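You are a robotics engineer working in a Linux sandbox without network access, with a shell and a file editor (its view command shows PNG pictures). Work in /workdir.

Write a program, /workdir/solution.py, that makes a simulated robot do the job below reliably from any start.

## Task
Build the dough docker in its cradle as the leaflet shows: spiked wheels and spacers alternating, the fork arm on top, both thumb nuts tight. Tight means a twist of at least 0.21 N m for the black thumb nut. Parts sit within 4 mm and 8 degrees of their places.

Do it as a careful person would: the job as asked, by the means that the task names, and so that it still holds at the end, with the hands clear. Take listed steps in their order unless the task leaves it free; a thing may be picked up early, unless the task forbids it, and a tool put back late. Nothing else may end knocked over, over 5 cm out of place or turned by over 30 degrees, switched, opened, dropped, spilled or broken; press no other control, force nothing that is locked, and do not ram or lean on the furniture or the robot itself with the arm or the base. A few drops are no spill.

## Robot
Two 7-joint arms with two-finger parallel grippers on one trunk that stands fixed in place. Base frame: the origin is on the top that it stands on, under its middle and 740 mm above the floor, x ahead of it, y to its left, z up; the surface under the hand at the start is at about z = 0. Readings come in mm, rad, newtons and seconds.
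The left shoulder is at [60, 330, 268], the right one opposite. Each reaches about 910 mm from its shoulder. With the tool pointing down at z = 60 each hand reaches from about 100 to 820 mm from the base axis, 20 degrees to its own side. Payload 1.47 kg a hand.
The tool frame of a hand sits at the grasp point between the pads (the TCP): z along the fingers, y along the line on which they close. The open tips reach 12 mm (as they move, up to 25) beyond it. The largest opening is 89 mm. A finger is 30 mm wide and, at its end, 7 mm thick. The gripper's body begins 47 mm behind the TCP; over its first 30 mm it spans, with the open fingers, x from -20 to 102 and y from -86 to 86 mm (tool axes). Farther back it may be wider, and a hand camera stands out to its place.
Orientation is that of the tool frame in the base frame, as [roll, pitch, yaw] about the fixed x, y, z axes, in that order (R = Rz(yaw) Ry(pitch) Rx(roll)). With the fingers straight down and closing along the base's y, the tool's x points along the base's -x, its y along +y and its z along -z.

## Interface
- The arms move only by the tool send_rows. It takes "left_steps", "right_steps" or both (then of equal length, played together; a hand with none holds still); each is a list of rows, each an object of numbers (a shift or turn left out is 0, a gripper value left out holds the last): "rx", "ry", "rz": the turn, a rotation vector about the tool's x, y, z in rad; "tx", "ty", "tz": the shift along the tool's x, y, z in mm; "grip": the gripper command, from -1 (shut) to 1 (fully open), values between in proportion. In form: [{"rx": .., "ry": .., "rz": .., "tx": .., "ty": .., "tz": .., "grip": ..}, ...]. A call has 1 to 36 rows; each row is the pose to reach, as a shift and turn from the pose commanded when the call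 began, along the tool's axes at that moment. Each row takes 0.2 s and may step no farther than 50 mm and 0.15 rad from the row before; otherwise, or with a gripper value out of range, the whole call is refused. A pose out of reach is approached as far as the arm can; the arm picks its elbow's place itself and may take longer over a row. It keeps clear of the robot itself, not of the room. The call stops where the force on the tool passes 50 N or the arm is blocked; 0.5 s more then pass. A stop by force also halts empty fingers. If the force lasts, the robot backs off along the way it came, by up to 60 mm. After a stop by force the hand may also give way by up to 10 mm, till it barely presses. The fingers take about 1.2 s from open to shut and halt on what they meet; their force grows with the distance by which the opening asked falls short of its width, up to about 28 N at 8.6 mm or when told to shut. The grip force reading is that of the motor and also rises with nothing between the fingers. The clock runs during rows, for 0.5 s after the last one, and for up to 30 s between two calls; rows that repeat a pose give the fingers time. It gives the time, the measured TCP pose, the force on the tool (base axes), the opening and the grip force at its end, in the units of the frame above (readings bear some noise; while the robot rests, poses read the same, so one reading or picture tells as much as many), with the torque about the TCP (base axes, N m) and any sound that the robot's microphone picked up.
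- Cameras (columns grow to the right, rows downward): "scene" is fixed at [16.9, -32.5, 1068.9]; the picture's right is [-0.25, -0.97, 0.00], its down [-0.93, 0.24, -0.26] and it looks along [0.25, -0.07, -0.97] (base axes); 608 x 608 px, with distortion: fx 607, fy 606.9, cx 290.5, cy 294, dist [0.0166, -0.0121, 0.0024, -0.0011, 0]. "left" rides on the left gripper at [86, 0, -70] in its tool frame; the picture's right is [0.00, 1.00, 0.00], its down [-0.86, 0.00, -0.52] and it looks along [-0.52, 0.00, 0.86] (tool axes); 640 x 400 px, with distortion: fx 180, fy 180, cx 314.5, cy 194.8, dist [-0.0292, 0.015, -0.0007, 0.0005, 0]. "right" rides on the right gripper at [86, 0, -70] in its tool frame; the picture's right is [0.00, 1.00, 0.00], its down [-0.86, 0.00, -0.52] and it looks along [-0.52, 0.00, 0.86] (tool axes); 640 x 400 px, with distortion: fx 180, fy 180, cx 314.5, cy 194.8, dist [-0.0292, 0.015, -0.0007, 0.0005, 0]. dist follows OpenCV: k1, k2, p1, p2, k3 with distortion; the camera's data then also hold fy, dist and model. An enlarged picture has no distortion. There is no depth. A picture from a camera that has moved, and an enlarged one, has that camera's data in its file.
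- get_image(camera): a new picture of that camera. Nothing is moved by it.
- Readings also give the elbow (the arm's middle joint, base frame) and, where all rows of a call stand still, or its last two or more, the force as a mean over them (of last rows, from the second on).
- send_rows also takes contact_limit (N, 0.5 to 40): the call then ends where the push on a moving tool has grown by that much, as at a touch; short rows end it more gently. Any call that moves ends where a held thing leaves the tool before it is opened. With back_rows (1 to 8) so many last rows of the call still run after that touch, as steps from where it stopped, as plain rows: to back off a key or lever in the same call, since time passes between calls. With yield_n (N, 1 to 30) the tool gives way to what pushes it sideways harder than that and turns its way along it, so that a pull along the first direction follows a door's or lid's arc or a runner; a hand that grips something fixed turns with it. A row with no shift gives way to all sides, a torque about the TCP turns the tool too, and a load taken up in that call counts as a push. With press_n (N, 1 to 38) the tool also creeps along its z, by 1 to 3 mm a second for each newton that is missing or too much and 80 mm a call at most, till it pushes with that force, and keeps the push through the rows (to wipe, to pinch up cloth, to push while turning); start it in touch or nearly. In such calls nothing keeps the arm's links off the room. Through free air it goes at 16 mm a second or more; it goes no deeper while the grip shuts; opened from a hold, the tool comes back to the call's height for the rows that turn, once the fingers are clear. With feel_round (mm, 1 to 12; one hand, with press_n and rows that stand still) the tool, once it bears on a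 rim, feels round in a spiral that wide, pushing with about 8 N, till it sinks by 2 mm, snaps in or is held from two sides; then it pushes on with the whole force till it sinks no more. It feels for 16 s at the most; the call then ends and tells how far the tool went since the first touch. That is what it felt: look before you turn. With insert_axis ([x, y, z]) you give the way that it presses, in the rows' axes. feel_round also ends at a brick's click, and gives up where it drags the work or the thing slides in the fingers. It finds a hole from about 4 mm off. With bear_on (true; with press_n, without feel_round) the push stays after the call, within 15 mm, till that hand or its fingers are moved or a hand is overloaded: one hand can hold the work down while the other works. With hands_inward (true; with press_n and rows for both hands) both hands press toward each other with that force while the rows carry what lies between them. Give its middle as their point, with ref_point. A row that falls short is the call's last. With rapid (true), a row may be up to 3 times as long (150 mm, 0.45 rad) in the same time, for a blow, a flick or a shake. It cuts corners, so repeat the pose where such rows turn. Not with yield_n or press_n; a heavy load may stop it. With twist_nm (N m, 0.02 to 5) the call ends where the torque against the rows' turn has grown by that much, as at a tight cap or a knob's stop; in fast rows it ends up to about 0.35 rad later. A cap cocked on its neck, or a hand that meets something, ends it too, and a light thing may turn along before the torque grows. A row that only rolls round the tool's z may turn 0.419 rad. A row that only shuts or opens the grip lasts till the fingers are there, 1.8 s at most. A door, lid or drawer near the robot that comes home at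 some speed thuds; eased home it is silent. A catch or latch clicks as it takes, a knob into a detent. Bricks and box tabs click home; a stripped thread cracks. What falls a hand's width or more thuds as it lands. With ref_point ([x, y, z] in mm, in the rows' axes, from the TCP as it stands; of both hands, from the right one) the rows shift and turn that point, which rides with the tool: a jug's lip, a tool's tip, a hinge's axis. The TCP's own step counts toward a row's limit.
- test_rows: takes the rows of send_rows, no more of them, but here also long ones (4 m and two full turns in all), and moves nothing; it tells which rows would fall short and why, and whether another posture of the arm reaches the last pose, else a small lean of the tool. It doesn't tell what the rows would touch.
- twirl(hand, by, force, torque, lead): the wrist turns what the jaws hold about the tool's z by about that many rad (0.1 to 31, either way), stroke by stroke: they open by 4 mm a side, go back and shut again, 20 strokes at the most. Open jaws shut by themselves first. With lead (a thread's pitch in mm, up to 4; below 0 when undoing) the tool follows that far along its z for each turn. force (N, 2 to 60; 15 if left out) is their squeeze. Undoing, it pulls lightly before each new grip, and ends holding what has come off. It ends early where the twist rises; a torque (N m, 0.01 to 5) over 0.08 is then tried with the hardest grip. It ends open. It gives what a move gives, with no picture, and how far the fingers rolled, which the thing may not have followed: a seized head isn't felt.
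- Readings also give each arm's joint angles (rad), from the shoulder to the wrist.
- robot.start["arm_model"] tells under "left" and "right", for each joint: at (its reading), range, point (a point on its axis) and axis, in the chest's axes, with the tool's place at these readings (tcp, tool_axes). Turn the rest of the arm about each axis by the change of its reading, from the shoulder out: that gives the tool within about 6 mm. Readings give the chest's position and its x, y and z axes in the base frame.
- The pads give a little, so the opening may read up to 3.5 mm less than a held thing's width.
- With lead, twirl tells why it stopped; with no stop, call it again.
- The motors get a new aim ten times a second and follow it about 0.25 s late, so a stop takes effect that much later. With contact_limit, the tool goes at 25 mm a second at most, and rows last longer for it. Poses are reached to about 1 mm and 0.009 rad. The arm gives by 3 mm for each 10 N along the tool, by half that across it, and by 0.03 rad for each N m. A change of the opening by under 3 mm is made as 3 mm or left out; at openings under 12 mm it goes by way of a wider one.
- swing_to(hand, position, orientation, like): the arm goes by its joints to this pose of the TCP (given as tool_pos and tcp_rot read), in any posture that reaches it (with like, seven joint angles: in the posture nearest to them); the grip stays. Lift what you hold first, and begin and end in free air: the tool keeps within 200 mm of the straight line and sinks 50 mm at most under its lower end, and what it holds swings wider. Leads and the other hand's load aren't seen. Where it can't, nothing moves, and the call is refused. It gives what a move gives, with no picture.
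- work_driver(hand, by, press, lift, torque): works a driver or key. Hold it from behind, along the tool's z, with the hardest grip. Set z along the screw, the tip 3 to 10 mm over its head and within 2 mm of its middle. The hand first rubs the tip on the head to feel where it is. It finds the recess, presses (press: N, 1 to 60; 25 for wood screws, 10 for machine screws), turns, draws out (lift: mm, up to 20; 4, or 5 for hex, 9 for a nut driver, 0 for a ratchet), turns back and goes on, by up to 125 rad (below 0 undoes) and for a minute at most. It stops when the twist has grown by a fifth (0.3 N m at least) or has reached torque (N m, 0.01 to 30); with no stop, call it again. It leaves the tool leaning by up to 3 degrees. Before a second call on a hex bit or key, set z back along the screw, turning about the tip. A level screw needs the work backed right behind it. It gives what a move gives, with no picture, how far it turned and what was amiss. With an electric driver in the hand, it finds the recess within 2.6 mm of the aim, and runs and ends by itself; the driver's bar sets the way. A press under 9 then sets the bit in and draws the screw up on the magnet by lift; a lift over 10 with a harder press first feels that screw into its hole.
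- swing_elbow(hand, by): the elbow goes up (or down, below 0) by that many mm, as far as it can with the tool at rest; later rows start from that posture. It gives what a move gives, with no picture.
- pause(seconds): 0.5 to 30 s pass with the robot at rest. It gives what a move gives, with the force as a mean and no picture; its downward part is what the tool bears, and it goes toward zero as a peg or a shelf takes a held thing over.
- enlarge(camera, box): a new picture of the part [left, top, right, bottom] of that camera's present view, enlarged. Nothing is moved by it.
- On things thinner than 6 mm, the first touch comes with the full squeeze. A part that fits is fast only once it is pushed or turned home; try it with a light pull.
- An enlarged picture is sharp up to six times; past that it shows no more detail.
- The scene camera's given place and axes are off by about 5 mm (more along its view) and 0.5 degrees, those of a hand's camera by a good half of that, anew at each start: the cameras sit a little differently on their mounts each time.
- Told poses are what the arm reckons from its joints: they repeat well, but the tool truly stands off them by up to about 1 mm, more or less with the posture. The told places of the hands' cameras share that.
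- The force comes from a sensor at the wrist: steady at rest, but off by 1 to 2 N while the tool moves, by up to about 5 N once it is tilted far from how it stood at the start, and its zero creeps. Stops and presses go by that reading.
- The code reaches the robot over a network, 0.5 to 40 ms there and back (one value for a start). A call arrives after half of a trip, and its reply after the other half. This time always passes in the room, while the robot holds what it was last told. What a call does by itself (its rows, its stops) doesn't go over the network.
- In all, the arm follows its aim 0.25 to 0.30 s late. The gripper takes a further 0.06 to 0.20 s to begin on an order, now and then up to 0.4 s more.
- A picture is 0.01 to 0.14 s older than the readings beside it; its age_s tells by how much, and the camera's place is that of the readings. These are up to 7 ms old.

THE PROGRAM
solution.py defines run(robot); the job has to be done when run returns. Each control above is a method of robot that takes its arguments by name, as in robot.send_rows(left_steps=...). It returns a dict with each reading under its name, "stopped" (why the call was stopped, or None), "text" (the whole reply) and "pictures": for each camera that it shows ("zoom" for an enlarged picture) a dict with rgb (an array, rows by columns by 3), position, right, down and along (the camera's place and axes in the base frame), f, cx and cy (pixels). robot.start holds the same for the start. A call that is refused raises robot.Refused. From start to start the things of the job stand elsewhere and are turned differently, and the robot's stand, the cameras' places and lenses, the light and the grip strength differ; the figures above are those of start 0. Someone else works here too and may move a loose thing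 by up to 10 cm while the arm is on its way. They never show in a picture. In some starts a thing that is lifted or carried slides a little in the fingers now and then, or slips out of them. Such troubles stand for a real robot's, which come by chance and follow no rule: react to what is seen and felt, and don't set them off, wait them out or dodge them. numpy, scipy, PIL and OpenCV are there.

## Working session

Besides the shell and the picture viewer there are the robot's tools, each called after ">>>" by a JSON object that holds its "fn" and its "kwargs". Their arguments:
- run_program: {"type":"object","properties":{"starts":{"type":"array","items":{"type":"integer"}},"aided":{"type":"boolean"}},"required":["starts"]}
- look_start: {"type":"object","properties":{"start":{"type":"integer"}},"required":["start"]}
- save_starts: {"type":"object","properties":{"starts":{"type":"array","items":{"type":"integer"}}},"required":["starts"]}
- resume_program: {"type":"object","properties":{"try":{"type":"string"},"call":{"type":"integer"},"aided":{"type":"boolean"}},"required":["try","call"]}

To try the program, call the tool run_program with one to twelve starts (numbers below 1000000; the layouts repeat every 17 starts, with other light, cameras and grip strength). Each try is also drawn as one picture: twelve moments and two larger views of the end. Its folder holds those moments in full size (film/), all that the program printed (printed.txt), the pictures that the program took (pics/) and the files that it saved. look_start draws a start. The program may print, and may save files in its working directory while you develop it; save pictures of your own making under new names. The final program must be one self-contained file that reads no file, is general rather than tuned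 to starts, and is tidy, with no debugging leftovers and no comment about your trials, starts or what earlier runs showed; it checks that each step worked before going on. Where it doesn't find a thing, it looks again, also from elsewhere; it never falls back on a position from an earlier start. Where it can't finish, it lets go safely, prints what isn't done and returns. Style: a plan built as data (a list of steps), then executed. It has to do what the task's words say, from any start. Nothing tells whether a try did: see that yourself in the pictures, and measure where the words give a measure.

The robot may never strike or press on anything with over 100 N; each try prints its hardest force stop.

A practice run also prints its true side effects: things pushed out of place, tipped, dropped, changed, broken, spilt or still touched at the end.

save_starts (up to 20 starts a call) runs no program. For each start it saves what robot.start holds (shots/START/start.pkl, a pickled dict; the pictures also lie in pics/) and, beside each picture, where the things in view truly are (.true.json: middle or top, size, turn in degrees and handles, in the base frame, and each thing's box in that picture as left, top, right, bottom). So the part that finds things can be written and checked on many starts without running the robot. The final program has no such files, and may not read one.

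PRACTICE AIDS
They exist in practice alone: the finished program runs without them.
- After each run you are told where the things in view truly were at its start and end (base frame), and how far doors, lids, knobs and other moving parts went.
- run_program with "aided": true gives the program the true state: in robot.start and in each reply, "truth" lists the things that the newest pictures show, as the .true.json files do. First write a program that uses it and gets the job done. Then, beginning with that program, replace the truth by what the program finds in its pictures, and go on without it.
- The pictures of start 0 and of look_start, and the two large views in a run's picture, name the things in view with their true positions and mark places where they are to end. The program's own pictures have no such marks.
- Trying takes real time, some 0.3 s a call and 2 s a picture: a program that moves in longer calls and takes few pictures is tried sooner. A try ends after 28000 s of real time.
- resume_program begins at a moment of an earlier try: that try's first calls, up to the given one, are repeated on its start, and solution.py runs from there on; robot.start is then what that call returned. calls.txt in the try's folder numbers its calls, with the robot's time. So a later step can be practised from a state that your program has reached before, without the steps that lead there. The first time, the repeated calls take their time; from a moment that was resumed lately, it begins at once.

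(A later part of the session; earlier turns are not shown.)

```bash
cd /workdir && cat src/f_arm.py src/g_pilot.py
```

```text
# ---------------------------------------------------------------- the arms

FULL_OPENING, EMPTY = 88.8, 2.5
FINGER_HALF_WIDTH = 15.0
ROOMY, TIGHT, SNUG, BARE = 5.0, 1.5, 0.4, 0.0       # room to spare round the fingers
KEEP_OUT = 72.0     # the radius of a link, with the distance that the robot keeps from it
ELBOW_BENDS = (0.55, 3.08)      # from nearly stretched to where the forearm nears the shoulder
SWIVELS = (0.25, -0.25, 0.5, -0.5, 0.8, -0.8)


def tip_reach(opening):
    """How far the finger tips stand beyond the TCP; they swing on links 55 mm long."""
    return math.sqrt(55.0 ** 2 - (opening / 2 - 8.9) ** 2) - 30.0


def hand_solids(opening, spare=0.0):
    """The gripper in the tool frame. `spare` widens the fingers, and the rest by three times as much."""
    tip, inner, wide = tip_reach(opening), opening / 2, 3 * spare
    solids = [box((-24 - wide, 24 + wide), (-52 - wide, 52 + wide), (-100, -47 + wide))]
    for side in (1, -1):
        for half_width, thickness, z in ((FINGER_HALF_WIDTH, 7, (-38, 0)), (10, 13, (-45, -15)),
                                         (16, 17, (-75, -38)), (10, 42 + spare, (-95, -48))):
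            solids.append(box((-half_width - spare, half_width + spare),
                              (side * inner, side * (inner + thickness + spare)), tip + np.array(z)))
    return solids


@functools.lru_cache(None)
def hand_cloud(opening, spare=TIGHT):
    """Points on the gripper, its camera and its flange, with some room to spare."""
    behind = [box((-45, 45), (-60, 60), (-200, -100)), box((-65, -25), (-26, 26), (-128, -70)),
              box((25, 80), (-15, 15), (-140, -85)), box((62, 103), (-28, 28), (-110, -61))]
    return np.vstack([solid.skin(6) for solid in hand_solids(opening, spare)]
                     + [Solid(solid.frame, solid.half + 2 * spare).skin(8) for solid in behind])


def wrap_wrist(joints):
    return np.r_[joints[:4], wrap(joints[4:])]


class Kinematics:
    """One arm's chain of joints, from the robot's own arm model."""

    def __init__(self, model, chest):
        self.rest = np.array(model["at"])
        self.limits = np.array(model["range"])
        self.limits[3] = ELBOW_BENDS
        self.points = np.array(model["point"]) + chest
        self.axes = unit(np.array(model["axis"]))
        self.tool = pose(np.array(model["tcp"]) + chest, turn_of(np.array(model["tool_axes"]).T))
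        self.shoulder = self.points[0]

    def forward(self, joints):
        """The tool's pose, and a point on each joint's axis with that axis."""
        chain, points, axes = np.eye(4), [], []
        for point, axis, angle in zip(self.points, self.axes, joints - self.rest):
            points.append(apply(chain, point))
            axes.append(chain[:3, :3] @ axis)
            link = pose(turn=axis * angle)
            link[:3, 3] = point - link[:3, :3] @ point
            chain = chain @ link
        return chain @ self.tool, np.array(points), np.array(axes)

    def steer(self, joints, target, free=1.0):
        """The posture for a tool pose that takes the least turning of the free joints, or None."""
        for _ in range(15):
            tool, points, axes = self.forward(joints)
            spin = cv2.Rodrigues(target[:3, :3] @ tool[:3, :3].T)[0].ravel()
            error = np.r_[(target[:3, 3] - tool[:3, 3]) / 300, spin]
            if np.abs(error).max() < 5e-4:
                return joints
            jacobian = np.vstack([np.cross(axes, tool[:3, 3] - points).T / 300, axes.T]) * free
            step = free * (jacobian.T @ np.linalg.solve(jacobian @ jacobian.T + 1e-5 * np.eye(6), error))
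            joints = joints + step * min(1.0, 0.5 / np.abs(step).max())
        return None

    def postures(self, target):
        """Postures for a tool pose: with the elbow up, then with it swung ever farther to either side."""
        reach = target[:3, 3] - 247 * target[:3, 2] - self.shoulder
        if np.linalg.norm(reach) > 730:
            return
        plain = np.array([math.atan2(reach[1], reach[0]) * np.sign(self.axes[0, 2]), 0, 0, 2.0, 0, 1.2, 0])
        tool, _, axes = self.forward(plain)
        plain[6] = yaw_of(inverse(tool) @ target) * np.sign(axes[6] @ tool[:3, 2])
        plain = self.steer(plain, target, free=np.arange(7) != 2)
        if plain is None:
            return
        yield wrap_wrist(plain)
        wrist = self.forward(plain)[1][5] - self.shoulder
        axis = unit(np.array([math.hypot(*wrist[:2]), 0, wrist[2]]))
        for swivel in SWIVELS:
            upper_arm = Rotation.from_rotvec(swivel * axis) * Rotation.from_rotvec((0, plain[1], 0))
            angles = upper_arm.as_euler("ZYZ")
            if abs(angles[2]) > math.pi / 2:
                angles = wrap(angles * (1, -1, 1) + (math.pi, 0, math.pi))
            joints = self.steer(np.r_[plain[0] + angles[0], angles[1:], plain[3:]], target, free=(0.2,) * 3 + (1,) * 4)
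            if joints is not None:
                yield wrap_wrist(joints)

    def leeway(self, joints):
        """How far a posture is from the joints' ends and from a straight wrist."""
        if joints is None:
            return -math.inf
        return min(*(joints - self.limits[:, 0]), *(self.limits[:, 1] - joints), abs(joints[5]) + 0.1)

    def trace(self, joints, start, end, slack):
        """The posture after a straight move, or None if the move would leave the arm no leeway."""
        slack = min(slack, self.leeway(joints) - 0.005)
        for target in between(start, end, 35):
            joints, before = self.steer(joints, target), joints
            if self.leeway(joints) < slack or np.abs(joints - before).max() > 0.45:
                return None
        return joints

    def spine(self, joints):
        """The shoulder, the elbow, the wrist and the flange."""
        tool, points, _ = self.forward(joints)
        return np.array([points[1], points[3], points[5], apply(tool, (0, 0, -200))])


class Arm:
    """One arm with its gripper and its camera."""

    def __init__(self, robot, readings, name):
        self.robot, self.readings, self.name = robot, readings, name
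        self.kinematics = Kinematics(robot.start["arm_model"][name], np.array(robot.start["chest position"]))
        self.lens = robot.start["pictures"][name]
        self.mount = inverse(self.tool) @ camera_frame(self.lens)
        self.mend = np.eye(4)       # the camera's true pose in its told frame
        self.aim = self.tool        # the pose last commanded
        self.load = None            # the thing held, posed in the tool frame
        self.way_out = UP           # the direction in which the hand came down
        self.parking = self.folded(0.7)

    def folded(self, bearing):
        """A drawn-in posture, turned outward by an angle."""
        outward = np.sign(self.kinematics.shoulder[1] * self.kinematics.axes[0, 2])
        return np.array([bearing * outward, -0.85, 0.0, 2.25, 0.0, 1.74, 0.0])

    def read(self, what):
        return np.array(self.readings[f"{self.name}_{what}"], float)

    @property
    def tool(self):
        return pose(self.read("tool_pos"), Rotation.from_euler("xyz", self.read("tcp_rot")).as_rotvec())

    @property
    def joints(self):
        return self.read("joint angles")

    @property
    def roll(self):
        """How far the last joint is turned from its middle, about the tool's z."""
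        tool, _, axes = self.kinematics.forward(self.joints)
        return self.joints[6] * np.sign(axes[6] @ tool[:3, 2])

    @property
    def opening(self):
        return float(np.clip(self.read("grip_width"), 0, FULL_OPENING))

    @property
    def cloud(self):
        """Points on the hand and on what it holds, in the tool frame."""
        return np.vstack([hand_cloud(round(self.opening)), *([self.load.hull] if self.load else [])])

    @property
    def parked(self):
        return np.abs(self.joints - self.parking).max() < 0.3

    def housing(self, joints):
        """The room that the robot keeps free round the shoulder's motor, which stands out to the inner side."""
        _, points, axes = self.kinematics.forward(joints)
        side = axes[1] * np.sign(axes[0, 2])
        upper_arm = axes[2] * np.sign(axes[2] @ (points[3] - points[1]))
        return [rod(points[1] - KEEP_OUT * side, points[1] + 146 * side, KEEP_OUT),
                rod(points[1] + 75 * side, points[1] + 75 * side + 150 * upper_arm, KEEP_OUT)]

    def solids(self, joints):
        """The room that the robot keeps free round the arm in a posture."""
        spine, tool = self.kinematics.spine(joints), self.kinematics.forward(joints)[0]
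        return [*(rod(start, end, KEEP_OUT) for start, end in zip(spine, spine[1:])), *self.housing(joints),
                box((-85, 128), (-108, 108), (-200, 45)).at(tool)]

    def call(self, control, aim=None, **arguments):
        """Works a control that moves the arm, takes in the readings, and tells why it stopped, if it did."""
        try:
            reply = getattr(self.robot, control)(**arguments)
        except self.robot.Refused as refusal:
            raise NoWay(f"the {self.name} arm refused: {refusal}") from refusal
        self.readings.update(reply)
        self.aim = self.tool
        if self.load and self.opening < max(self.load.width - 8, EMPTY):
            load, self.load = self.load, None
            if self.opening > EMPTY:
                self.load = Thing(load.shape, load.frame, self.opening)
            raise Trouble(f"the {load.shape.name} slipped {'in' if self.load else 'out of'} the fingers")
        if aim is not None and not reply["stopped"]:
            if (np.linalg.norm(twist_between(aim, self.aim), axis=1) > (5, 0.04)).any():
                raise Trouble(f"the {self.name} hand fell short of its aim")
            self.aim = aim
        return reply["stopped"]

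    def send(self, rows, aim, **options):
        return self.call("send_rows", aim, **{f"{self.name}_steps": rows}, **options)

    def can_reach(self, target):
        return self.kinematics.trace(self.joints, self.aim, target, 0.04) is not None

    def line(self, target, pace=25.0, **options):
        """Moves straight to a pose, by about `pace` mm a row; tells why it stopped early, if it did."""
        if not self.can_reach(target):
            raise NoWay(f"the {self.name} arm cannot follow a straight line there")
        count = min(len(between(self.aim, target, pace)), 36)
        twist = twist_between(self.aim, target).ravel()
        rows = [dict(zip(("tx", "ty", "tz", "rx", "ry", "rz"), (twist * (row + 1) / count).tolist()))
                for row in range(count)]
        if level_distance(np.abs(target[:3, 3]), np.abs(self.kinematics.shoulder)) < 270:
            verdict = self.robot.test_rows(**{f"{self.name}_steps": rows})["text"]
            if "short" in verdict:
                raise NoWay(verdict)
        start, way = self.aim, target[:3, 3] - self.aim[:3, 3]
        stopped = self.send(rows, target, **options)
        if stopped:
            share = (self.tool[:3, 3] - start[:3, 3]) @ way / max(way @ way, 1e-6)
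            self.aim = start @ pose(*twist.reshape(2, 3) * share)
        return stopped

    def glide(self, target):
        """Moves straight through what should be free air, ready to stop at a touch."""
        if self.line(target, 10.0, contact_limit=7.0):
            raise Trouble(f"the {self.name} hand met something on its way")

    def swing(self, joints, target=None):
        target = self.kinematics.forward(joints)[0] if target is None else target
        orientation = Rotation.from_matrix(target[:3, :3]).as_euler("xyz")
        stopped = self.call("swing_to", target, hand=self.name, position=target[:3, 3].tolist(),
                            orientation=orientation.tolist(), like=joints.tolist())
        if stopped:
            raise Trouble(f"the {self.name} arm was stopped: {stopped}")

    def open_to(self, opening):
        self.load = None
        if abs(opening - self.opening) > 2:
            self.send([{"grip": float(np.clip(2 * opening / FULL_OPENING - 1, -1, 1))}], self.aim)

    def wide_view(self, tool):
        """What the camera would take in with the tool at that pose."""
        view = View(self.lens, screens=[solid.at(tool) for solid in hand_solids(self.opening)])
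        view.frame = tool @ self.mount @ self.mend
        return view

    def look(self, points):
        """An enlarged picture that holds the given points."""
        wide = self.wide_view(self.tool)
        pixels = wide.project(points)
        low = np.clip(np.floor(pixels.min(0)), 0, wide.size - 16)
        high = np.clip(np.ceil(pixels.max(0)), low + 16, wide.size)
        reply = self.robot.enlarge(camera=self.name, box=[int(edge) for edge in (*low, *high)])
        return View(reply["pictures"]["zoom"], self.mend, wide.screens)


# ---------------------------------------------------------------- what stands where

class Bench:
    """The things found so far, and what stands fixed around them."""

    def __init__(self, start, arms):
        self.arms = arms
        self.board = None
        self.things = []
        self.built = []         # what is joined to the frame, posed in the frame's axes
        self.holders = []
        scene_camera = box((-35, 35), (-35, 35), (-60, 5)).at(camera_frame(start["pictures"]["scene"]))
        self.rig = [cylinder(60, (0, 1100)), scene_camera]
        for arm in arms:
            x, y, height = arm.kinematics.shoulder
            self.rig += [cylinder(84.5, (0, 105), pose((x, y, 0))), cylinder(KEEP_OUT, (0, height), pose((x, y, 0)))]

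    def all_of(self, shape):
        return [thing for thing in self.things if thing.shape is shape]

    def the(self, shape):
        if not self.all_of(shape):
            raise Trouble(f"the {shape.name} is not to be seen")
        return self.all_of(shape)[0]

    def missing(self, shape):
        held = [arm.load for arm in self.arms if arm.load]
        return shape.count - sum(thing.shape is shape for thing in self.things + self.built + held)

    def add(self, thing):
        self.things.append(thing)
        shape = thing.shape
        if abs(shape.foot(thing.frame) - shape.floors[0]) < 3:
            self.holders += [solid.at(thing.frame) for solid in shape.holder]

    def solids(self, *spared):
        """The room taken by the robot's stand and by all things but the spared ones."""
        joined = [Thing(part.shape, frame.frame @ part.frame) for frame in self.all_of(FRAME) for part in self.built]
        return self.rig + [solid for thing in self.things + joined if thing not in spared for solid in thing.solids]

    def screens(self, *spared):
        """What may stand between a camera and a thing."""
        return [LEAFLET.at(self.board)] + self.solids(*spared)

    def obstacles(self, *spared):
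        return [solid.at(self.board) for solid in BOARD.solids + BOARD.holder] + self.holders + self.solids(*spared)


# ---------------------------------------------------------------- getting about

CRUISE = 228.0      # the hand travels above this, clear of the finished docker
JAW_PLAY = {ROOMY: 12.0, TIGHT: 12.0, SNUG: 5.0, BARE: 0.0}     # how much wider than a part the jaws open
ELBOW_ROOM = 65.0


@dataclass
class Route:
    """A way down to a goal: straight from the top, then plumb for the last `rise` mm."""
    joints: np.ndarray
    top: np.ndarray
    goal: np.ndarray
    way_out: np.ndarray
    rise: float
    load: Thing
    opening: float


class Pilot:
    """Moves the arms about without touching anything; one works while the other is parked."""

    def __init__(self, bench):
        self.bench, self.arms = bench, bench.arms

    def other(self, arm):
        return next(other for other in self.arms if other is not arm)

    def obstacles(self, arm, *spared):
        other = self.other(arm)
        return self.bench.obstacles(*spared) + other.solids(other.parking)

    @staticmethod
    def elbow_room(arm, joints, obstacles):
        """How far the middle lines of the forearm and the wrist keep from the obstacles."""
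        elbow, wrist, flange = arm.kinematics.spine(joints)[1:]
        points = np.vstack([np.linspace(elbow, wrist, 9), np.linspace(wrist, flange, 3)])
        return min(solid.distance(points).min() for solid in obstacles)

    def is_roomy(self, arm, joints, obstacles):
        hand = apply(arm.kinematics.forward(joints)[0], arm.cloud[::5])
        return self.elbow_room(arm, joints, obstacles) > ELBOW_ROOM and is_clear(hand, arm.housing(joints))

    def choose_parking(self):
        """Turns each arm's parking posture as far outward as the room allows."""
        obstacles = self.bench.obstacles()
        for arm, bearing in itertools.product(self.arms, np.arange(0.0, 0.75, 0.1)):
            joints = arm.folded(bearing)
            hand = apply(arm.kinematics.forward(joints)[0], hand_cloud(FULL_OPENING))
            if bearing == 0 or is_clear(hand, obstacles, 25) and self.elbow_room(arm, joints, obstacles) > 90:
                arm.parking = joints

    def postures(self, arm, tool, obstacles):
        for joints in arm.kinematics.postures(tool):
            if arm.kinematics.leeway(joints) > 0.12 and self.is_roomy(arm, joints, obstacles):
                yield joints

    def descent(self, arm, stops, obstacles):
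        """The posture at the first stop that leaves the most leeway on the way through the others, or None."""
        kinematics, best, best_leeway = arm.kinematics, None, 0.0
        for start in self.postures(arm, stops[0], obstacles):
            joints, leeway = start, kinematics.leeway(start)
            for here, there in zip(stops, stops[1:]):
                joints = None if joints is None else kinematics.trace(joints, here, there, 0.08)
                leeway = min(leeway, kinematics.leeway(joints))
            if leeway > best_leeway + 0.04 and self.is_roomy(arm, joints, obstacles):
                best, best_leeway = start, leeway
            if best_leeway > 0.35:
                break
        return best

    def route(self, arm, goal, load, spare, rise=25.0, spared=()):
        """A route on which the hand, open or shut on a load, gets to a pose and away again, or None."""
        obstacles = [solid for solid in self.obstacles(arm, *spared)
                     if solid.frame[2, 3] > CRUISE or solid.distance(goal[:3, 3]) < 300 or solid.half.max() > 150]
        opening = load.width + JAW_PLAY[spare]
        hand = np.vstack([hand_cloud(width, spare) for width in (load.width, opening)])
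        near = shifted(goal, rise * UP)
        if not all(is_clear(apply(tool, hand), obstacles) for tool in between(near, goal, 12)[::-1]):
            return None
        climb, cloud = max(CRUISE - apply(near, hand)[:, 2].min(), 30), np.vstack([hand, load.hull])
        for way_out in (UP, -goal[:3, 2])[:1 if goal[2, 2] < -0.99 else 2]:
            top = shifted(near, way_out * climb / way_out[2])
            joints = self.descent(arm, (top, near, goal), obstacles)
            if joints is not None and all(is_clear(apply(tool, cloud), obstacles) for tool in between(near, top, 20)):
                return Route(joints, top, goal, way_out, rise, load, opening)
        return None

    def swing_clear(self, arm, start, end):
        other = self.other(arm)
        obstacles = self.bench.obstacles() + other.solids(other.joints)
        hand, cloud = hand_cloud(round(arm.opening))[::5], arm.cloud[::3]
        least = min(ELBOW_ROOM, self.elbow_room(arm, start, obstacles)) - 3
        for joints in np.linspace(start, end, 3 + int(np.abs(end - start).max() / 0.12))[1:-1]:
            tool = arm.kinematics.forward(joints)[0]
            if not (apply(tool, hand)[:, 2].min() > CRUISE - 30 and is_clear(apply(tool, cloud), obstacles, 4)
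                    and self.elbow_room(arm, joints, obstacles) > least):
                return False
        return True

    def swing(self, arm, joints, target=None):
        """Swings an arm to a posture, directly or by way of higher ones."""
        def raised(posture):
            return posture - (0, 0.3, 0, 0, 0, -0.3, 0)

        ends = arm.joints, joints
        drawn_in = [np.r_[posture[0], arm.parking[1:6], posture[6]] for posture in ends]
        for stops in ([], [raised(np.mean(ends, axis=0))], [*map(raised, ends)], drawn_in, [arm.parking]):
            way = [arm.joints, *stops, joints]
            if all(self.swing_clear(arm, start, end) for start, end in zip(way, way[1:])):
                with contextlib.suppress(NoWay):
                    for stop in stops:
                        arm.swing(stop)
                    arm.swing(joints, target)
                    return
        raise NoWay(f"the {arm.name} arm has no clear way there")

    def climb(self, arm, ways, most, move):
        """Moves the hand toward cruising height by the first of the ways that the arm can follow."""
        height = CRUISE - apply(arm.aim, hand_cloud(round(arm.opening)))[:, 2].min()
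        if height < 8:
            return
        for way in ways:
            with contextlib.suppress(NoWay):
                if move(shifted(arm.aim, way * min(height, most) / way[2])):
                    raise Trouble(f"the {arm.name} hand is held back")
                return
        raise NoWay(f"the {arm.name} hand has no way up")

    def rise(self, arm):
        """Takes the hand up to cruising height: plumb at first, then the way it came down."""
        inward = unit((arm.kinematics.shoulder - arm.aim[:3, 3]) * (1, 1, 0))
        ways = [UP, *(UP + 0.4 * inward @ upright(0, k * math.pi / 2)[:3, :3] for k in (0, 2, 1, 3))]
        self.climb(arm, ways, 25.0, arm.glide)
        self.climb(arm, [arm.way_out, *ways], math.inf, arm.line)
        arm.way_out = UP

    def park(self, arm):
        if not arm.parked:
            self.rise(arm)
            self.swing(arm, arm.parking)

    def travel(self, arm, joints, target, way_out=UP):
        self.park(self.other(arm))
        self.rise(arm)
        self.swing(arm, joints, target)
        arm.way_out = way_out

    def go_and_see(self, points, screens, arms, eyes=(), heading=None, height=255.0):
        """Takes a camera to where it sees the points well, from another side than the given eyes do.
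        Returns its arm, or None if there is no such place."""
        middle = points.mean(0)
        points = points[::max(len(points) // 60, 1)]
        screens = [solid for solid in screens if solid.distance(middle) < 350]
        options = []
        for arm, bearing, (ahead, aside) in itertools.product(
                arms, np.arange(12) * math.pi / 6 + (heading or 0.0),
                ((110, 0), (40, 0), (170, 0), (90, 110), (90, -110), (230, 0))):
            tool = tool_pose(apply(upright(middle * (1, 1, 0), bearing), (86 - ahead, aside, height)), bearing)
            distance = level_distance(tool[:3, 3], arm.kinematics.shoulder)
            if not 165 < distance < 690 or tool[0, 3] < 100:
                continue
            view = arm.wide_view(tool).behind(screens)
            likeness = max((unit(eye - middle) @ unit(view.eye - middle) for eye in eyes), default=0.0)
            turn = abs(wrap(bearing - (heading_of(arm.tool) if heading is None else heading)))
            options.append((10 * (1 - view.shows(points).mean()) + 20 * max(likeness - 0.84, 0)
                            + np.linalg.norm(view.eye - middle) / 60 + distance / 400 + arm.parked
                            + 3 * bool(arm.load) + turn * (0.15 if heading is None else 2), arm, tool))
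        for _, arm, tool in sorted(options, key=lambda option: option[0]):
            obstacles = self.obstacles(arm)
            if is_clear(apply(tool, arm.cloud), obstacles, 15):
                for joints in self.postures(arm, tool, obstacles):
                    with contextlib.suppress(NoWay):
                        self.travel(arm, joints, tool)
                        return arm
        return None
```

```bash
cd /workdir && cat src/h_scout.py
```

```text
# ---------------------------------------------------------------- finding things

KINDS = (CRADLE, FRAME, WHEEL, SPACER, FORK, NUT)
TILE = grid(np.linspace(-150, 150, 5), np.linspace(-160, 160, 5), [0])


class Scout:
    """Finds the things with the hands' cameras and keeps the bench's knowledge of them fresh."""

    def __init__(self, robot, bench, pilot):
        self.robot, self.bench, self.pilot = robot, bench, pilot
        self.surveyed = False

    def look(self, arm, thing, points=None, margin=16.0):
        """A view of a thing from where the hand is, framing all of it or just some points."""
        points = thing.hull if points is None else points
        around = points[::5, None] + margin * compass(np.arange(4) * math.pi / 2)
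        return arm.look(around.reshape(-1, 3)).behind(self.bench.screens(thing))

    def views_of(self, thing):
        """Goes to see a thing from two sides, as far as that can be done."""
        views, arms = [], self.bench.arms
        for _ in range(2):
            arm = self.pilot.go_and_see(thing.hull, self.bench.screens(thing), arms, [view.eye for view in views])
            if arm:
                views.append(self.look(arm, thing))
                arms = [arm]
        return views

    def tiles(self, middles):
        """Goes to see the area round each point; returns the arm, its view and the area for each."""
        tiles = []
        for middle in middles:
            area = apply(upright((*middle[:2], BOARD_TOP), yaw_of(self.bench.board)), TILE)
            arm = self.pilot.go_and_see(area, self.bench.screens(), self.bench.arms, height=290.0)
            if arm:
                tiles.append((arm, arm.look(area), area))
        return tiles

    def sweep(self, rows=(-110, 90), columns=(-375, -125, 125, 375)):
        """Tiles over the whole board and the top around it."""
        middles = [(x, y, 0) for index, y in enumerate(columns) for x in rows[::(-1) ** index]]
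        return self.tiles(apply(self.bench.board, middles))

    def hints(self, shape, sightings, flat_only):
        """Poses at which a shape seems to lie among the spots seen, the likeliest first."""
        found = []
        for spot, view in sightings:
            if self.is_vacant(spot):
                score, frame = recognise(shape, spot, [view], flat_only=flat_only)
                if score > (SURE if flat_only else HINT):
                    found.append(((score - HINT) * view.shows(apply(frame, shape.hull)).mean() ** 2, frame))
        say('hints', shape.name, flat_only, [(round(s, 2), f[:3, 3].round().tolist()) for s, f in sorted(found, key=lambda e: -e[0])][:14])
        return [frame for _, frame in sorted(found, key=lambda entry: -entry[0])]

    def sightings(self, shape, tiles):
        views = [(view.behind(self.bench.screens()), area) for _, view, area in tiles]
        return [(spot, view) for view, area in views for spot in spots(shape, view, area)]

    def is_vacant(self, frame):
        return is_clear(frame[None, :3, 3], self.bench.solids(), 2)

    def examine(self, shape, guess):
        """Looks at a likely place from two sides; returns the support and the pose that the shape has there."""
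        views = self.views_of(Thing(shape, guess))
        score, frame = recognise(shape, guess, views, radius=12) if views else (0.0, guess)
        say('EXAMINE', shape.name, round(score, 2), frame[:3, 3], 'yaw %.1f tilt %.1f' % (math.degrees(yaw_of(frame)), math.degrees(tilt_of(frame))))
        return score, frame

    def note(self, shape, score, frame):
        if score > SURE and self.is_vacant(frame) and self.bench.missing(shape) > 0:
            self.bench.add(Thing(shape, frame))

    def find(self, shape, tiles):
        """Examines the places where the tiles seem to show a shape, until none of its kind is missing.
        A doubtful find counts only if no better one turns up."""
        tried, doubtful, sightings = [], [], self.sightings(shape, tiles)
        weights = ((1,), (5 * (shape.size > 100),))
        for flat_only in (True, False):
            for guess in self.hints(shape, sightings, flat_only):
                is_new = all(np.linalg.norm(twist_between(other, guess) * weights) > 12 for other in tried)
                if is_new and self.is_vacant(guess):
                    tried.append(guess)
                    score, frame = self.examine(shape, guess)
                    if score > CLEAR or score > SURE and tilt_of(frame) < 0.05 and abs(shape.gap(frame)) < 4:
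                        self.note(shape, score, frame)
                    else:
                        doubtful.append((score, frame))
                if self.bench.missing(shape) <= 0:
                    return
        for score, frame in sorted(doubtful, key=lambda entry: -entry[0]):
            self.note(shape, score, frame)

    def search(self, *rounds):
        """Looks for whatever is missing: in the given rounds of tiles, then all over from two sets of viewpoints."""
        for take_tiles in (*rounds, lambda: self.sweep((-210, -10, 170), (-480, -240, 0, 240, 480)), self.sweep):
            wanted = [shape for shape in KINDS if self.bench.missing(shape) > 0]
            if wanted:
                tiles = take_tiles()
                for shape in wanted:
                    self.find(shape, tiles)

    def search_near(self, place):
        self.search(lambda: self.tiles([place]), self.sweep)

    def calibrate(self, arm, guess):
        """Works out how the hand's camera truly sits, from six views of the cradle; returns the cradle's pose."""
        cradle, views, fits = Thing(CRADLE, guess), [], []
        for index in range(6):
            if self.pilot.go_and_see(cradle.hull, self.bench.rig, [arm], [view.eye for view in views[-1:]],
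                                     heading=index * math.pi / 3, height=(255.0, 330.0)[index % 2]):
                views.append(self.look(arm, cradle))
        for turn in (0, math.pi):
            copies = [copy.copy(view) for view in views]
            level = upright((*guess[:2, 3], BOARD_TOP - CRADLE.foot(np.eye(4))), yaw_of(guess) + turn)
            frame, mend = fit(CRADLE, level, copies, LYING * (1, 1, 0, 1, 1, 1), 8.0, CAMERA_PLAY)
            fits.append((support(CRADLE, frame, copies), frame, mend))
        score, frame, mend = max(fits, key=lambda entry: entry[0])
        say('CALIBRATE', arm.name, [round(f[0], 2) for f in fits], frame[:3, 3], 'tilt %.2f' % math.degrees(tilt_of(frame)), mend[:3, 3], np.degrees(turn_of(mend)))
        if score < SURE + 0.1:
            raise Trouble(f"the {arm.name} camera's views of the cradle do not agree")
        arm.mend = arm.mend @ mend
        return frame

    def level(self):
        """Corrects the cameras' heights, so that the things that lie flat rest on their floors."""
        gaps = [thing.shape.gap(upright(thing.position)) for thing in self.bench.things if tilt_of(thing.frame) < 0.05]
        gap = float(np.median(gaps + [0.0]))
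        say('LEVEL', gap, np.array(gaps))
        for item in self.bench.things + self.bench.holders:
            item.frame = shifted(item.frame, -gap * UP)
        for arm in self.bench.arms:
            arm.mend = inverse(arm.mount) @ pose((0, 0, gap)) @ arm.mount @ arm.mend

    def survey(self):
        """Finds the board, tunes both cameras and finds all the things."""
        bench = self.bench
        bench.things, bench.holders = [], []
        for arm in bench.arms:
            arm.mend = np.eye(4)
        pictures = [self.robot.get_image(camera=camera)["pictures"][camera] for camera in ("scene", "left", "right")]
        bench.board = board_pose([View(picture) for picture in pictures])
        if bench.board is None:
            raise Trouble("the board is not to be seen")
        self.pilot.choose_parking()
        tiles = self.sweep()
        guesses = self.hints(CRADLE, self.sightings(CRADLE, tiles), flat_only=False)
        if not guesses:
            raise Trouble("the cradle is not to be seen")
        for arm in sorted(bench.arms, key=lambda arm: arm.parked):
            guesses[0] = self.calibrate(arm, guesses[0])
        bench.add(Thing(CRADLE, guesses[0]))
        for arm, view, _ in tiles:
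            view.frame = view.frame @ arm.mend
        bench.board = fit(BOARD, bench.board, [view.behind(bench.rig) for _, view, _ in tiles], BOARD_PLAY, 25)[0]
        say('BOARD', bench.board[:3, 3], math.degrees(yaw_of(bench.board)))
        self.search(lambda: tiles)
        self.level()
        self.surveyed = True

    def follow(self, thing, views):
        """Refines a thing's pose from fresh views, and forgets the thing if it is no longer there."""
        score, frame = best_match(thing.shape, [thing.frame], level_shifts(6), views, SETTLED)
        say('follow', thing.shape.name, round(score, 2), frame[:3, 3], 'by', frame[:3, 3] - thing.position, np.degrees(twist_between(thing.frame, frame)[1]))
        if score < FAIR:
            self.bench.things.remove(thing)
            raise Trouble(f"the {thing.shape.name} is no longer where it was")
        thing.frame = frame
```

```bash
cd /workdir && cat src/i_fitter.py
```

```text
# ---------------------------------------------------------------- handling the parts

ATTEMPTS = 12
TIGHTENING = 0.3        # N m, comfortably over the 0.21 asked for
THREAD_PITCH = 1.0
DRAG = 45.0             # how far a hemmed-in part is dragged
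STROKE = 2.5            # how far the wrist turns a nut in one go
LEANS = np.radians(np.arange(-180, 180, 15))
STEEPEST = -0.55        # the tool's z points at least this much downward in a grasp
LAYING_LEANS = (-0.7, 0.85)
PAD_SHIFTS = grid(sorted(np.arange(-12, 12.1, 1.5), key=abs), [0], np.arange(8, -0.6, -0.5))
# Where a part is tried on its guide, along the tool's x and y; it is sighted anew for each row.
# The camera looks along x, so that is the less certain way.
TAPS = (((-0.4, 0), (-0.4, 0), (0.5, 0), (-1.3, 0)),
        ((0, 0), (-0.4, 0.8), (-0.4, -0.8), (1.3, 0), (-2.1, 0)),
        ((-0.4, 0), (0.7, 0.9), (-1.3, -0.9), (0.7, -0.9), (-1.3, 0.9), (2.2, 0), (-3.0, 0), (0, 1.7), (0, -1.7)))


@dataclass(eq=False)
class Step:
    """One part to be fitted."""
    words: str
    shape: Shape
    host: Shape
    seat: np.ndarray        # the part's final pose in the host's axes
    guide_top: float        # the height, on the host, of the pocket's rim or of the stud's tip
    thread: float = 0.0     # how far above its seat it comes to rest before it is screwed down

    @property
    def entry(self):
        """The height above the seat at which the part hangs just clear of its guide."""
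        return self.guide_top + 12 - self.shape.foot(self.seat)

    def release(self, grasp):
        """The height above the seat at which the stud would come too near the gripper's body."""
        return max(self.guide_top - 40 - (self.seat @ grasp)[2, 3], 0.0)

    def at(self, host, seat, height):
        return host.frame @ pose((0, 0, height)) @ seat


def grasp_pose(shape, turn, bite, lean):
    """The tool's pose on a part, in the part's axes."""
    return upright(0, turn) @ shape.grip @ pose(turn=(0, lean, 0)) @ pose((0, 0, bite - tip_reach(shape.width)))


def righted(thing):
    """The same pose of a part with its better side up: square on its floor if it lies flat, and else,
    if the part is round, with its y axis level."""
    shape, frame = thing.shape, thing.frame
    if shape.reversible and frame[2, 2] < 0:
        frame = frame @ pose(turn=(math.pi, 0, 0))
    flat = upright(thing.position, yaw_of(frame))
    if tilt_of(frame) < 0.04 and abs(shape.gap(flat)) < 3:
        return shifted(flat, -shape.gap(flat) * UP)
    return frame if shape.period else frame @ upright(0, math.atan2(frame[2, 1], frame[2, 0]))


class Fitter:
    """Picks the parts up and fits them."""

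    def __init__(self, bench, pilot, scout):
        self.bench, self.pilot, self.scout = bench, pilot, scout
        self.failed = []        # tool poses at which a pick came to nothing
        self.taken_from = None  # where the part in the hand lay
        self.offered = None     # the arm that has held this step's part over its guide, and the seat

    # ---- planning

    def awkwardness(self, arm, tool):
        """Low where the last joint stands near its middle."""
        inward = arm.kinematics.shoulder - tool[:3, 3]
        return abs(wrap(heading_of(tool) - math.atan2(inward[1], inward[0])))

    def way_in(self, arm, step, load):
        """For a load in the hand: the seat, the route to it and a posture from which to sight it, or None."""
        host, grasp = self.bench.the(step.host), inverse(load.frame)
        release = step.release(grasp)

        def cost(seat):
            beside_post = abs(abs(heading_of(seat @ grasp)) - 2.3)
            return beside_post + 0.3 * self.awkwardness(arm, host.frame @ seat @ grasp)

        for seat in sorted((step.seat @ upright(0, turn) for turn in step.shape.turns), key=cost):
            route = self.pilot.route(arm, step.at(host, seat, release) @ grasp, load, TIGHT, step.entry - release)
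            for aside in (0.55, -0.55) if route else ():
                lookout = shifted(route.top, 85 * compass(heading_of(route.top) + aside))
                joints = arm.kinematics.trace(route.joints, route.top, lookout, 0.08)
                if joints is not None and is_clear(apply(lookout, arm.cloud), self.pilot.obstacles(arm), 8):
                    return seat, route, lookout, joints
        return None

    def way_to(self, arm, thing, grasps, spare):
        """The route to the first of the grasps, each a tool pose on the thing and a width, that can be taken."""
        for grasp, width in grasps:
            goal = thing.frame @ grasp
            if goal[2, 2] < STEEPEST and all(np.linalg.norm(twist_between(other, goal) * ((1,), (30,))) > 6
                                             for other in self.failed):
                route = self.pilot.route(arm, goal, Thing(thing.shape, inverse(grasp), width), spare, spared=[thing])
                if route:
                    return route
        return None

    def square_grasps(self, arm, thing, style):
        """The grasps from which a part can be fitted, the handiest first."""
        grasps = [(grasp_pose(thing.shape, turn, *style), thing.width) for turn in thing.shape.turns]
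        return sorted(grasps, key=lambda grasp: self.awkwardness(arm, thing.frame @ grasp[0]))

    def tips_fit(self, thing, width, spare, tool, shifts):
        """For which shifts of the tool the fingers' ends, open or shut to a width, keep clear of all but a thing."""
        tips = np.vstack([hand_cloud(width + play, spare) for play in (0, JAW_PLAY[spare])])
        points = apply(tool, tips[tips[:, 2] > tip_reach(width) - 14] + shifts[:, None])
        near = [solid for solid in self.bench.obstacles(thing) if solid.distance(thing.position) < 70]
        return np.all([solid.distance(points).min(1) > 0.35 for solid in near], axis=0)

    def leaning_grasps(self, arm, thing, spare):
        """Grasps across a part's usual width, first those from which it can best be laid down flat."""
        shape, options = thing.shape, []
        offsets, _, bites = PAD_SHIFTS.T
        line = np.linspace(-4, 4, 9)[:, None]       # where the pads can meet the part, along its z
        for turn, lean in itertools.product(shape.turns, LEANS):
            grasp = grasp_pose(shape, turn, 0.0, lean)
            tool = thing.frame @ grasp
            if tool[2, 2] < STEEPEST and abs(tool[2, 1]) < 0.5:
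                depths = np.minimum(bites + line * math.cos(lean),
                                    FINGER_HALF_WIDTH - np.abs(offsets - line * math.sin(lean)))
                depths = np.clip(depths, 0, 8).mean(0) * self.tips_fit(thing, shape.width, spare, tool, PAD_SHIFTS)
                left_over = abs(lean - np.clip(lean, *LAYING_LEANS))
                if depths.max() > 1:
                    cost = (10 * left_over + abs(lean) + 3 * abs(tool[2, 1]) + 3 / depths.max()
                            + 0.2 * self.awkwardness(arm, tool))
                    options.append((cost, grasp @ pose(PAD_SHIFTS[depths.argmax()]), shape.width))
        return [option[1:] for option in sorted(options, key=lambda option: option[0])]

    def free_bearings(self, arm, thing):
        """The directions in which a part can be dragged, first those that lead to the most room."""
        bench, hull = self.bench, thing.hull + 2 * UP
        obstacles, crowd = self.pilot.obstacles(arm, thing), bench.holders + bench.solids(thing)
        bearings = [bearing for bearing in yaw_of(bench.board) + np.arange(24) * math.pi / 12
                    if is_clear(np.vstack(np.linspace(hull, hull + DRAG * compass(bearing), 8)[1:]), obstacles, -1.5)]
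        return sorted(bearings, key=lambda bearing: -min(solid.distance(thing.position + DRAG * compass(bearing))
                                                         for solid in crowd))

    def dragging_poses(self, arm, thing, bearing):
        """Tool poses with a corner of the shut fingers in the hole of a flat part, or else just behind the part."""
        shape, options = thing.shape, []
        offsets = (grid((0, 2, 4), (0, 2, -2), [-shape.foot(np.eye(4))]) if thing.lies_flat
                   else grid(-shape.size - np.arange(12), (0, 2, -2, 4, -4), (1, 3, 5)))
        places, costs = apply(upright(thing.position, bearing), offsets), np.abs(offsets) @ (0.5, 1, 1)
        outward = math.atan2(*(thing.position - arm.kinematics.shoulder)[1::-1])
        corners = grid((-FINGER_HALF_WIDTH, FINGER_HALF_WIDTH), (-7, 7), [tip_reach(0)])
        for toward, lean, turn, side in itertools.product(outward + np.array([0, -0.3, 0.3]), (0.5, 0.7),
                                                          (0.7, 2.4, 1.1, 2.0, 1.85), (1, -1)):
            tool = pose(turn=lean * compass(toward + math.pi / 2)) @ tool_pose(0, toward + side * turn)
            shifts = (places - min(apply(tool, corners), key=lambda corner: corner[2])) @ tool[:3, :3]
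            points = apply(inverse(tool), thing.hull) - shifts[:, None]
            gaps = np.min([solid.distance(points).min(1) for solid in hand_solids(0)], axis=0)
            fitting = self.tips_fit(thing, 0, BARE, tool, shifts) & (thing.lies_flat | (gaps > 0.8))
            if fitting.any():
                options.append((costs[fitting].min(), tool @ pose(shifts[fitting][costs[fitting].argmin()])))
        return [tool for _, tool in sorted(options, key=lambda option: option[0])]

    def way_to_drag(self, arm, thing):
        """A route to where the shut fingers can drag a part, and the shift by which to drag it; or None."""
        obstacles = self.pilot.obstacles(arm, thing)
        for bearing in self.free_bearings(arm, thing)[:4]:
            for tool in self.dragging_poses(arm, thing, bearing):
                end, load = shifted(tool, DRAG * compass(bearing)), Thing(thing.shape, inverse(tool) @ thing.frame, 0.1)
                if is_clear(apply(end, hand_cloud(0, BARE)), obstacles):
                    route = self.pilot.route(arm, tool, load, BARE, spared=[thing])
                    if route and arm.kinematics.trace(route.joints, route.top, end, 0.04) is not None:
                        return route, DRAG * compass(bearing)
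        return None

    def way_down(self, arm, load, taker):
        """A route on which to lay a load on a free spot of the board within the taker's easy reach, or None."""
        bench, shape = self.bench, load.shape
        if shape is FRAME:      # it stays upright only on its own stand
            return self.pilot.route(arm, self.taken_from @ inverse(load.frame), load, TIGHT)
        spots = apply(bench.board, grid(np.arange(-120, 121, 20), np.arange(-400, 401, 20), [0]))
        crowd = bench.holders + bench.solids()
        room = np.min([solid.distance(spots + height * UP) for solid in crowd for height in (5, 60, 120)], axis=0)
        for hand in (arm, taker):
            distance = np.linalg.norm((spots - hand.kinematics.shoulder)[:, :2], axis=1)
            room[(distance < 270) | (distance > 610)] = 0
        costs = np.linalg.norm(spots - arm.tool[:3, 3], axis=1) / 5 - np.minimum(room - shape.size, 55)
        axis = load.frame[:3, 2]
        lean = np.clip(math.atan2(axis[0], -axis[2]), *LAYING_LEANS)
        cloud = np.vstack([hand_cloud(round(load.width)), load.hull])
        for index in [index for index in np.argsort(costs) if room[index] > shape.size + 15][:40]:
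            tools = [tool_pose(spots[index], heading, lean) for heading in np.arange(12) * math.pi / 6]
            for tool in sorted(tools, key=lambda tool: self.awkwardness(arm, tool)):
                tool = shifted(tool, spots[index] - (tool @ load.frame)[:3, 3])
                tool = shifted(tool, (BOARD_TOP + 1 - apply(tool, cloud)[:, 2].min()) * UP)
                route = self.pilot.route(arm, tool, load, TIGHT)
                if route:
                    return route
        return None

    # ---- moving

    def settle(self, arm, goal, short=3.0):
        """Goes gently down to a goal; a touch a little short of it is good enough."""
        if arm.line(goal, 2.5, contact_limit=5.0) and np.linalg.norm(goal[:3, 3] - arm.tool[:3, 3]) > short:
            raise Trouble(f"the {arm.name} hand met something on its way down")

    def pick(self, arm, thing, route):
        shape, grasp, width = thing.shape, inverse(route.load.frame), route.load.width
        say('PICK', arm.name, shape.name, thing.position, 'heading %.0f tilt %.0f' % (math.degrees(heading_of(route.goal)), 180 - math.degrees(tilt_of(route.goal))), inverse(grasp)[:3, 3], width)
        self.failed.append(route.goal)
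        self.pilot.travel(arm, route.joints, route.top, route.way_out)
        arm.open_to(route.opening)
        views = [self.scout.look(arm, thing)]
        self.scout.follow(thing, views)
        arm.glide(shifted(thing.frame @ grasp, route.rise * UP + 20 * route.way_out))
        views.append(self.scout.look(arm, thing))
        self.scout.follow(thing, views)
        goal = thing.frame @ grasp
        arm.glide(shifted(goal, route.rise * UP))
        self.bench.things.remove(thing)
        self.settle(arm, goal)
        arm.send([{"grip": -1.0}], arm.aim)
        shut, usual = arm.opening, width == shape.width
        if not (width - 3 if usual else EMPTY) < shut < width + 3:
            arm.open_to(route.opening)
            raise Trouble(f"the fingers shut to {shut:.0f} mm, which is not the {shape.name}")
        arm.load = Thing(shape, inverse(arm.tool) @ thing.frame, width if usual else shut)
        self.taken_from = thing.frame
        self.pilot.rise(arm)
        self.failed.pop()

    def drag(self, arm, thing, route, shift):
        """Drags a part that is too hemmed in to be grasped, and looks where it came to lie."""
        say('DRAG', arm.name, thing.position, shift, route.goal[:3, 3], route.goal[:3, 2], math.degrees(heading_of(route.goal)))
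        self.pilot.travel(arm, route.joints, route.top, route.way_out)
        arm.open_to(0.0)
        arm.glide(shifted(route.goal, route.rise * UP))
        self.bench.things.remove(thing)
        arm.line(shifted(route.goal, 4 * UP), 2.5, contact_limit=2.0)
        arm.line(shifted(route.goal, -6 * thing.lies_flat * UP), 1.0, contact_limit=2.0)
        arm.line(shifted(arm.aim, shift), 2.0, contact_limit=6.0)
        self.scout.search_near(thing.position + shift / 2)

    def lay_down(self, arm, taker):
        """Lays what the hand holds on a free spot; returns how it should now lie."""
        load = arm.load
        route = self.way_down(arm, load, taker)
        if route is None:
            raise Trouble(f"there is no free spot for the {load.shape.name}")
        say('LAY', (route.goal @ load.frame)[:3, 3], 'tilt %.0f' % math.degrees(tilt_of(route.goal @ load.frame)))
        self.pilot.travel(arm, route.joints, route.top, route.way_out)
        arm.glide(shifted(route.goal, route.rise * UP))
        self.settle(arm, route.goal, short=15.0)
        arm.open_to(route.opening)
        return arm.tool @ load.frame

    def restage(self, arm, taker):
        """Lays what the hand holds down and looks how it came to lie."""
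        shape, self.offered = arm.load.shape, None
        guess = self.lay_down(arm, taker)
        self.scout.note(shape, *self.scout.examine(shape, guess))
        self.scout.search_near(guess[:3, 3])

    def fetch(self, step):
        """Gets a part squarely into a hand that can fit it, first moving the part if it lies awkwardly."""
        shape = step.shape
        for _ in range(5):
            arms = sorted(self.bench.arms, key=lambda arm: arm.parked)
            takers = [(arm, style) for style in shape.styles for arm in arms
                      if self.way_in(arm, step, Thing(shape, inverse(grasp_pose(shape, 0.0, *style))))]
            if not takers:
                raise Trouble(f"neither hand can reach the {shape.name}'s place")
            self.bench.the(shape)
            host = self.bench.the(step.host)
            parts = sorted(self.bench.all_of(shape), key=lambda part: level_distance(part.position, host.position))
            for part in parts:
                part.frame = righted(part)
            for spare, part, (arm, style) in itertools.product((ROOMY, TIGHT), parts, takers):
                route = self.way_to(arm, part, self.square_grasps(arm, part, style), spare)
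                if route:
                    self.pick(arm, part, route)
                    return arm
            self.move_aside(parts, takers[0][0])
        raise Trouble(f"the {shape.name} will not lie so that it can be taken")

    def move_aside(self, parts, taker):
        """Moves one of the parts to a free spot, taking it in whatever way it can be taken."""
        options = [(part, arm) for part in parts if part.shape is not FRAME for arm in sorted(
            self.bench.arms, key=lambda arm: level_distance(arm.kinematics.shoulder, part.position))]
        for spare, (part, arm) in itertools.product((TIGHT, SNUG), options):
            route = self.way_to(arm, part, self.leaning_grasps(arm, part, spare), spare)
            if route:
                self.pick(arm, part, route)
                return self.restage(arm, taker)
        for part, arm in options:
            way = self.way_to_drag(arm, part)
            if way:
                return self.drag(arm, part, *way)
        self.failed.clear()
        self.bench.things = [thing for thing in self.bench.things if thing not in parts]
        raise Trouble(f"neither hand can get hold of the {parts[0].shape.name}")

    def sight(self, arm, host, views):
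        """Measures anew where the host stands and how the part sits in the fingers."""
        load, tool = arm.load, arm.tool
        held = Thing(load.shape, tool @ load.frame)
        underside = held.hull[held.hull[:, 2] < held.hull[:, 2].min() + 12]
        guides = host.hull[np.linalg.norm((host.hull - underside.mean(0)) * (1, 1, 2), axis=1) < 95]
        view = self.scout.look(arm, host, np.vstack([underside, guides]), 6.0)
        self.scout.follow(host, views + [view.behind(held.solids)])
        score, frame = find_in_fingers(load, tool, (tip_reach(load.width) - 5) * UP, view)
        say('held', round(score, 2), (inverse(tool) @ frame)[:3, 3], 'by', (inverse(tool) @ frame - load.frame)[:3, 3], np.degrees(tool[:3, :3].T @ turn_of(frame @ inverse(held.frame))))
        if score < FAIR:
            raise Trouble(f"the {load.shape.name} cannot be made out in the fingers")
        load.frame = inverse(tool) @ frame

    def insert(self, arm, step):
        """Lowers the part in the hand onto its guide and lets go."""
        host, load = self.bench.the(step.host), arm.load
        way = self.way_in(arm, step, load)
        if way is None:
            raise Trouble(f"the {step.shape.name} cannot be fitted the way it is held")
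        seat, route, lookout, joints = way

        def tool_at(height):
            return step.at(host, seat, height) @ inverse(load.frame)

        self.pilot.travel(arm, joints, lookout)
        views = [self.scout.look(arm, host).behind(Thing(load.shape, arm.tool @ load.frame).solids)]
        self.scout.follow(host, views)
        arm.line(route.top)
        arm.way_out, self.offered = route.way_out, (arm, seat)
        if step.shape is FRAME:     # a small slip moves its foot a long way
            self.sight(arm, host, views)
        for offsets in TAPS:
            arm.glide(tool_at(step.entry + 3))
            self.sight(arm, host, views)
            release, height = step.release(inverse(load.frame)), step.entry - 8
            for offset in offsets:
                arm.glide(tool_at(height + 4) @ pose((*offset, 0)))
                arm.line(tool_at(release or step.thread - 2.5) @ pose((*offset, 0)), 2.0, contact_limit=4.0)
                height = (inverse(host.frame @ seat) @ arm.tool @ load.frame)[2, 3]
                say('height', round(height, 2), 'of', round(release, 1), step.thread, offset, 'at', (inverse(arm.tool) @ step.at(host, seat, height) - load.frame)[:2, 3] * -1)
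                if height < release + step.thread + 2.5:
                    arm.open_to(route.opening)
                    return
        raise Trouble(f"the {step.shape.name} does not go onto its place")

    def return_to(self, arm, step):
        """Brings the open hand back over a nut that sits on its stud."""
        host = self.bench.the(step.host)
        nut = Thing(step.shape, step.at(host, step.seat, step.thread))
        route = self.way_to(arm, nut, self.square_grasps(arm, nut, step.shape.styles[0]), TIGHT)
        if route is None:
            raise NoWay(f"the {arm.name} hand cannot get back to the nut")
        self.pilot.travel(arm, route.joints, route.top)
        arm.open_to(route.opening)
        self.scout.follow(host, [self.scout.look(arm, host)])

    def tighten(self, arm, step):
        """Screws a nut down until the wrist feels the tightening torque. The hand is wound back first,
        so that its strokes keep to the middle of the wrist's range and leave the elbow at rest."""
        host, height = self.bench.the(step.host), step.thread
        for _ in range(8):
            turn, back = heading_of(inverse(host.frame) @ arm.tool), arm.roll + STROKE / 2
            for share in (0.5, 1.0) if abs(back) > 1.5 else (1.0,):
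                grasp = grasp_pose(step.shape, turn + share * back, *step.shape.styles[0])
                arm.glide(step.at(host, step.seat, height + 4) @ grasp)
            self.settle(arm, step.at(host, step.seat, height) @ grasp)
            stopped = arm.call("twirl", hand=arm.name, by=6 * STROKE, force=15, torque=TIGHTENING, lead=THREAD_PITCH)
            if stopped and "torque" in stopped:
                return
            if stopped:
                raise Trouble(f"turning the nut was stopped: {stopped}")
            height = max(height - THREAD_PITCH * arm.readings["fingers rolled"] / (2 * math.pi), 0.0)
        raise Trouble("the nut turns without getting tight")

    def check(self, arm, step, seat):
        """Sees that the part sits on its seat, and books it as built."""
        bench, shape, host = self.bench, step.shape, self.bench.the(step.host)
        self.pilot.rise(arm)
        for take_views in (lambda: [self.scout.look(arm, host, Thing(shape, host.frame @ seat).hull, 25.0)],
                           lambda: self.scout.views_of(host)):
            views = take_views()
            guesses = [host.frame @ seat @ upright(0, turn) for turn in (0, -0.17, 0.17)]
            shifts = np.arange(-3, step.entry, 1.5)[:, None] * host.frame[:3, 2]
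            score, frame = best_match(shape, guesses, shifts, [view.behind(host.solids) for view in views], LYING)
            error = inverse(host.frame @ seat) @ frame
            say('CHECK', step.words, round(score, 2), error[:3, 3], np.degrees(turn_of(error)))
            if score > HINT and math.hypot(*error[:2, 3]) < 3 and -5 < error[2, 3] < 3 and tilt_of(error) < 0.1:
                if shape is FRAME:
                    bench.things.remove(host)
                    bench.things.append(Thing(FRAME, frame))
                    bench.built.append(Thing(CRADLE, inverse(frame) @ host.frame))
                else:
                    bench.built.append(Thing(shape, seat))
                return
        if score > SURE and shape in (FRAME, FORK):     # these can be taken off again
            bench.things.append(Thing(shape, frame))
        raise Trouble(f"the {shape.name} is not on its seat")

    def perform(self, step):
        """Fits a part, unless one has left the hand over the guide and lies nowhere else, and checks it."""
        holder = next((arm for arm in self.bench.arms if arm.load), None)
        if holder or not self.offered or self.bench.missing(step.shape) <= 0:
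            self.offered = None
            self.insert(holder or self.fetch(step), step)
        elif step.thread:
            self.return_to(self.offered[0], step)
        arm, seat = self.offered
        if step.thread:
            self.tighten(arm, step)
        self.check(arm, step, seat)

    def take_stock(self):
        """Takes the hand up and finds what is missing; if nothing is, what the hand holds is laid down to be
        taken afresh."""
        arm = min(self.bench.arms, key=lambda arm: arm.parked)
        self.pilot.rise(arm)
        if not self.scout.surveyed:
            self.scout.survey()
        elif any(self.bench.missing(shape) > 0 for shape in KINDS):
            self.scout.search_near(arm.tool[:3, 3])
        elif arm.load and arm.load.shape is not FRAME:
            self.restage(arm, arm)

    def accomplish(self, step):
        """Tries a step until it is done or the attempts are used up; tells whether it is done."""
        self.offered, self.failed = None, []
        for attempt in range(ATTEMPTS):
            try:
                if attempt or not self.scout.surveyed:
                    self.take_stock()
                self.perform(step)
                return True
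            except Trouble as trouble:
                print(f"Trouble with the {step.words}: {trouble}.")
        return False

    def withdraw(self):
        """Leaves the hands empty and clear of the work."""
        for arm in sorted(self.bench.arms, key=lambda arm: arm.parked) if self.scout.surveyed else ():
            try:
                if arm.load:
                    self.lay_down(arm, arm)
                self.pilot.park(arm)
            except Trouble as trouble:
                print(f"Trouble in withdrawing: {trouble}.")
```

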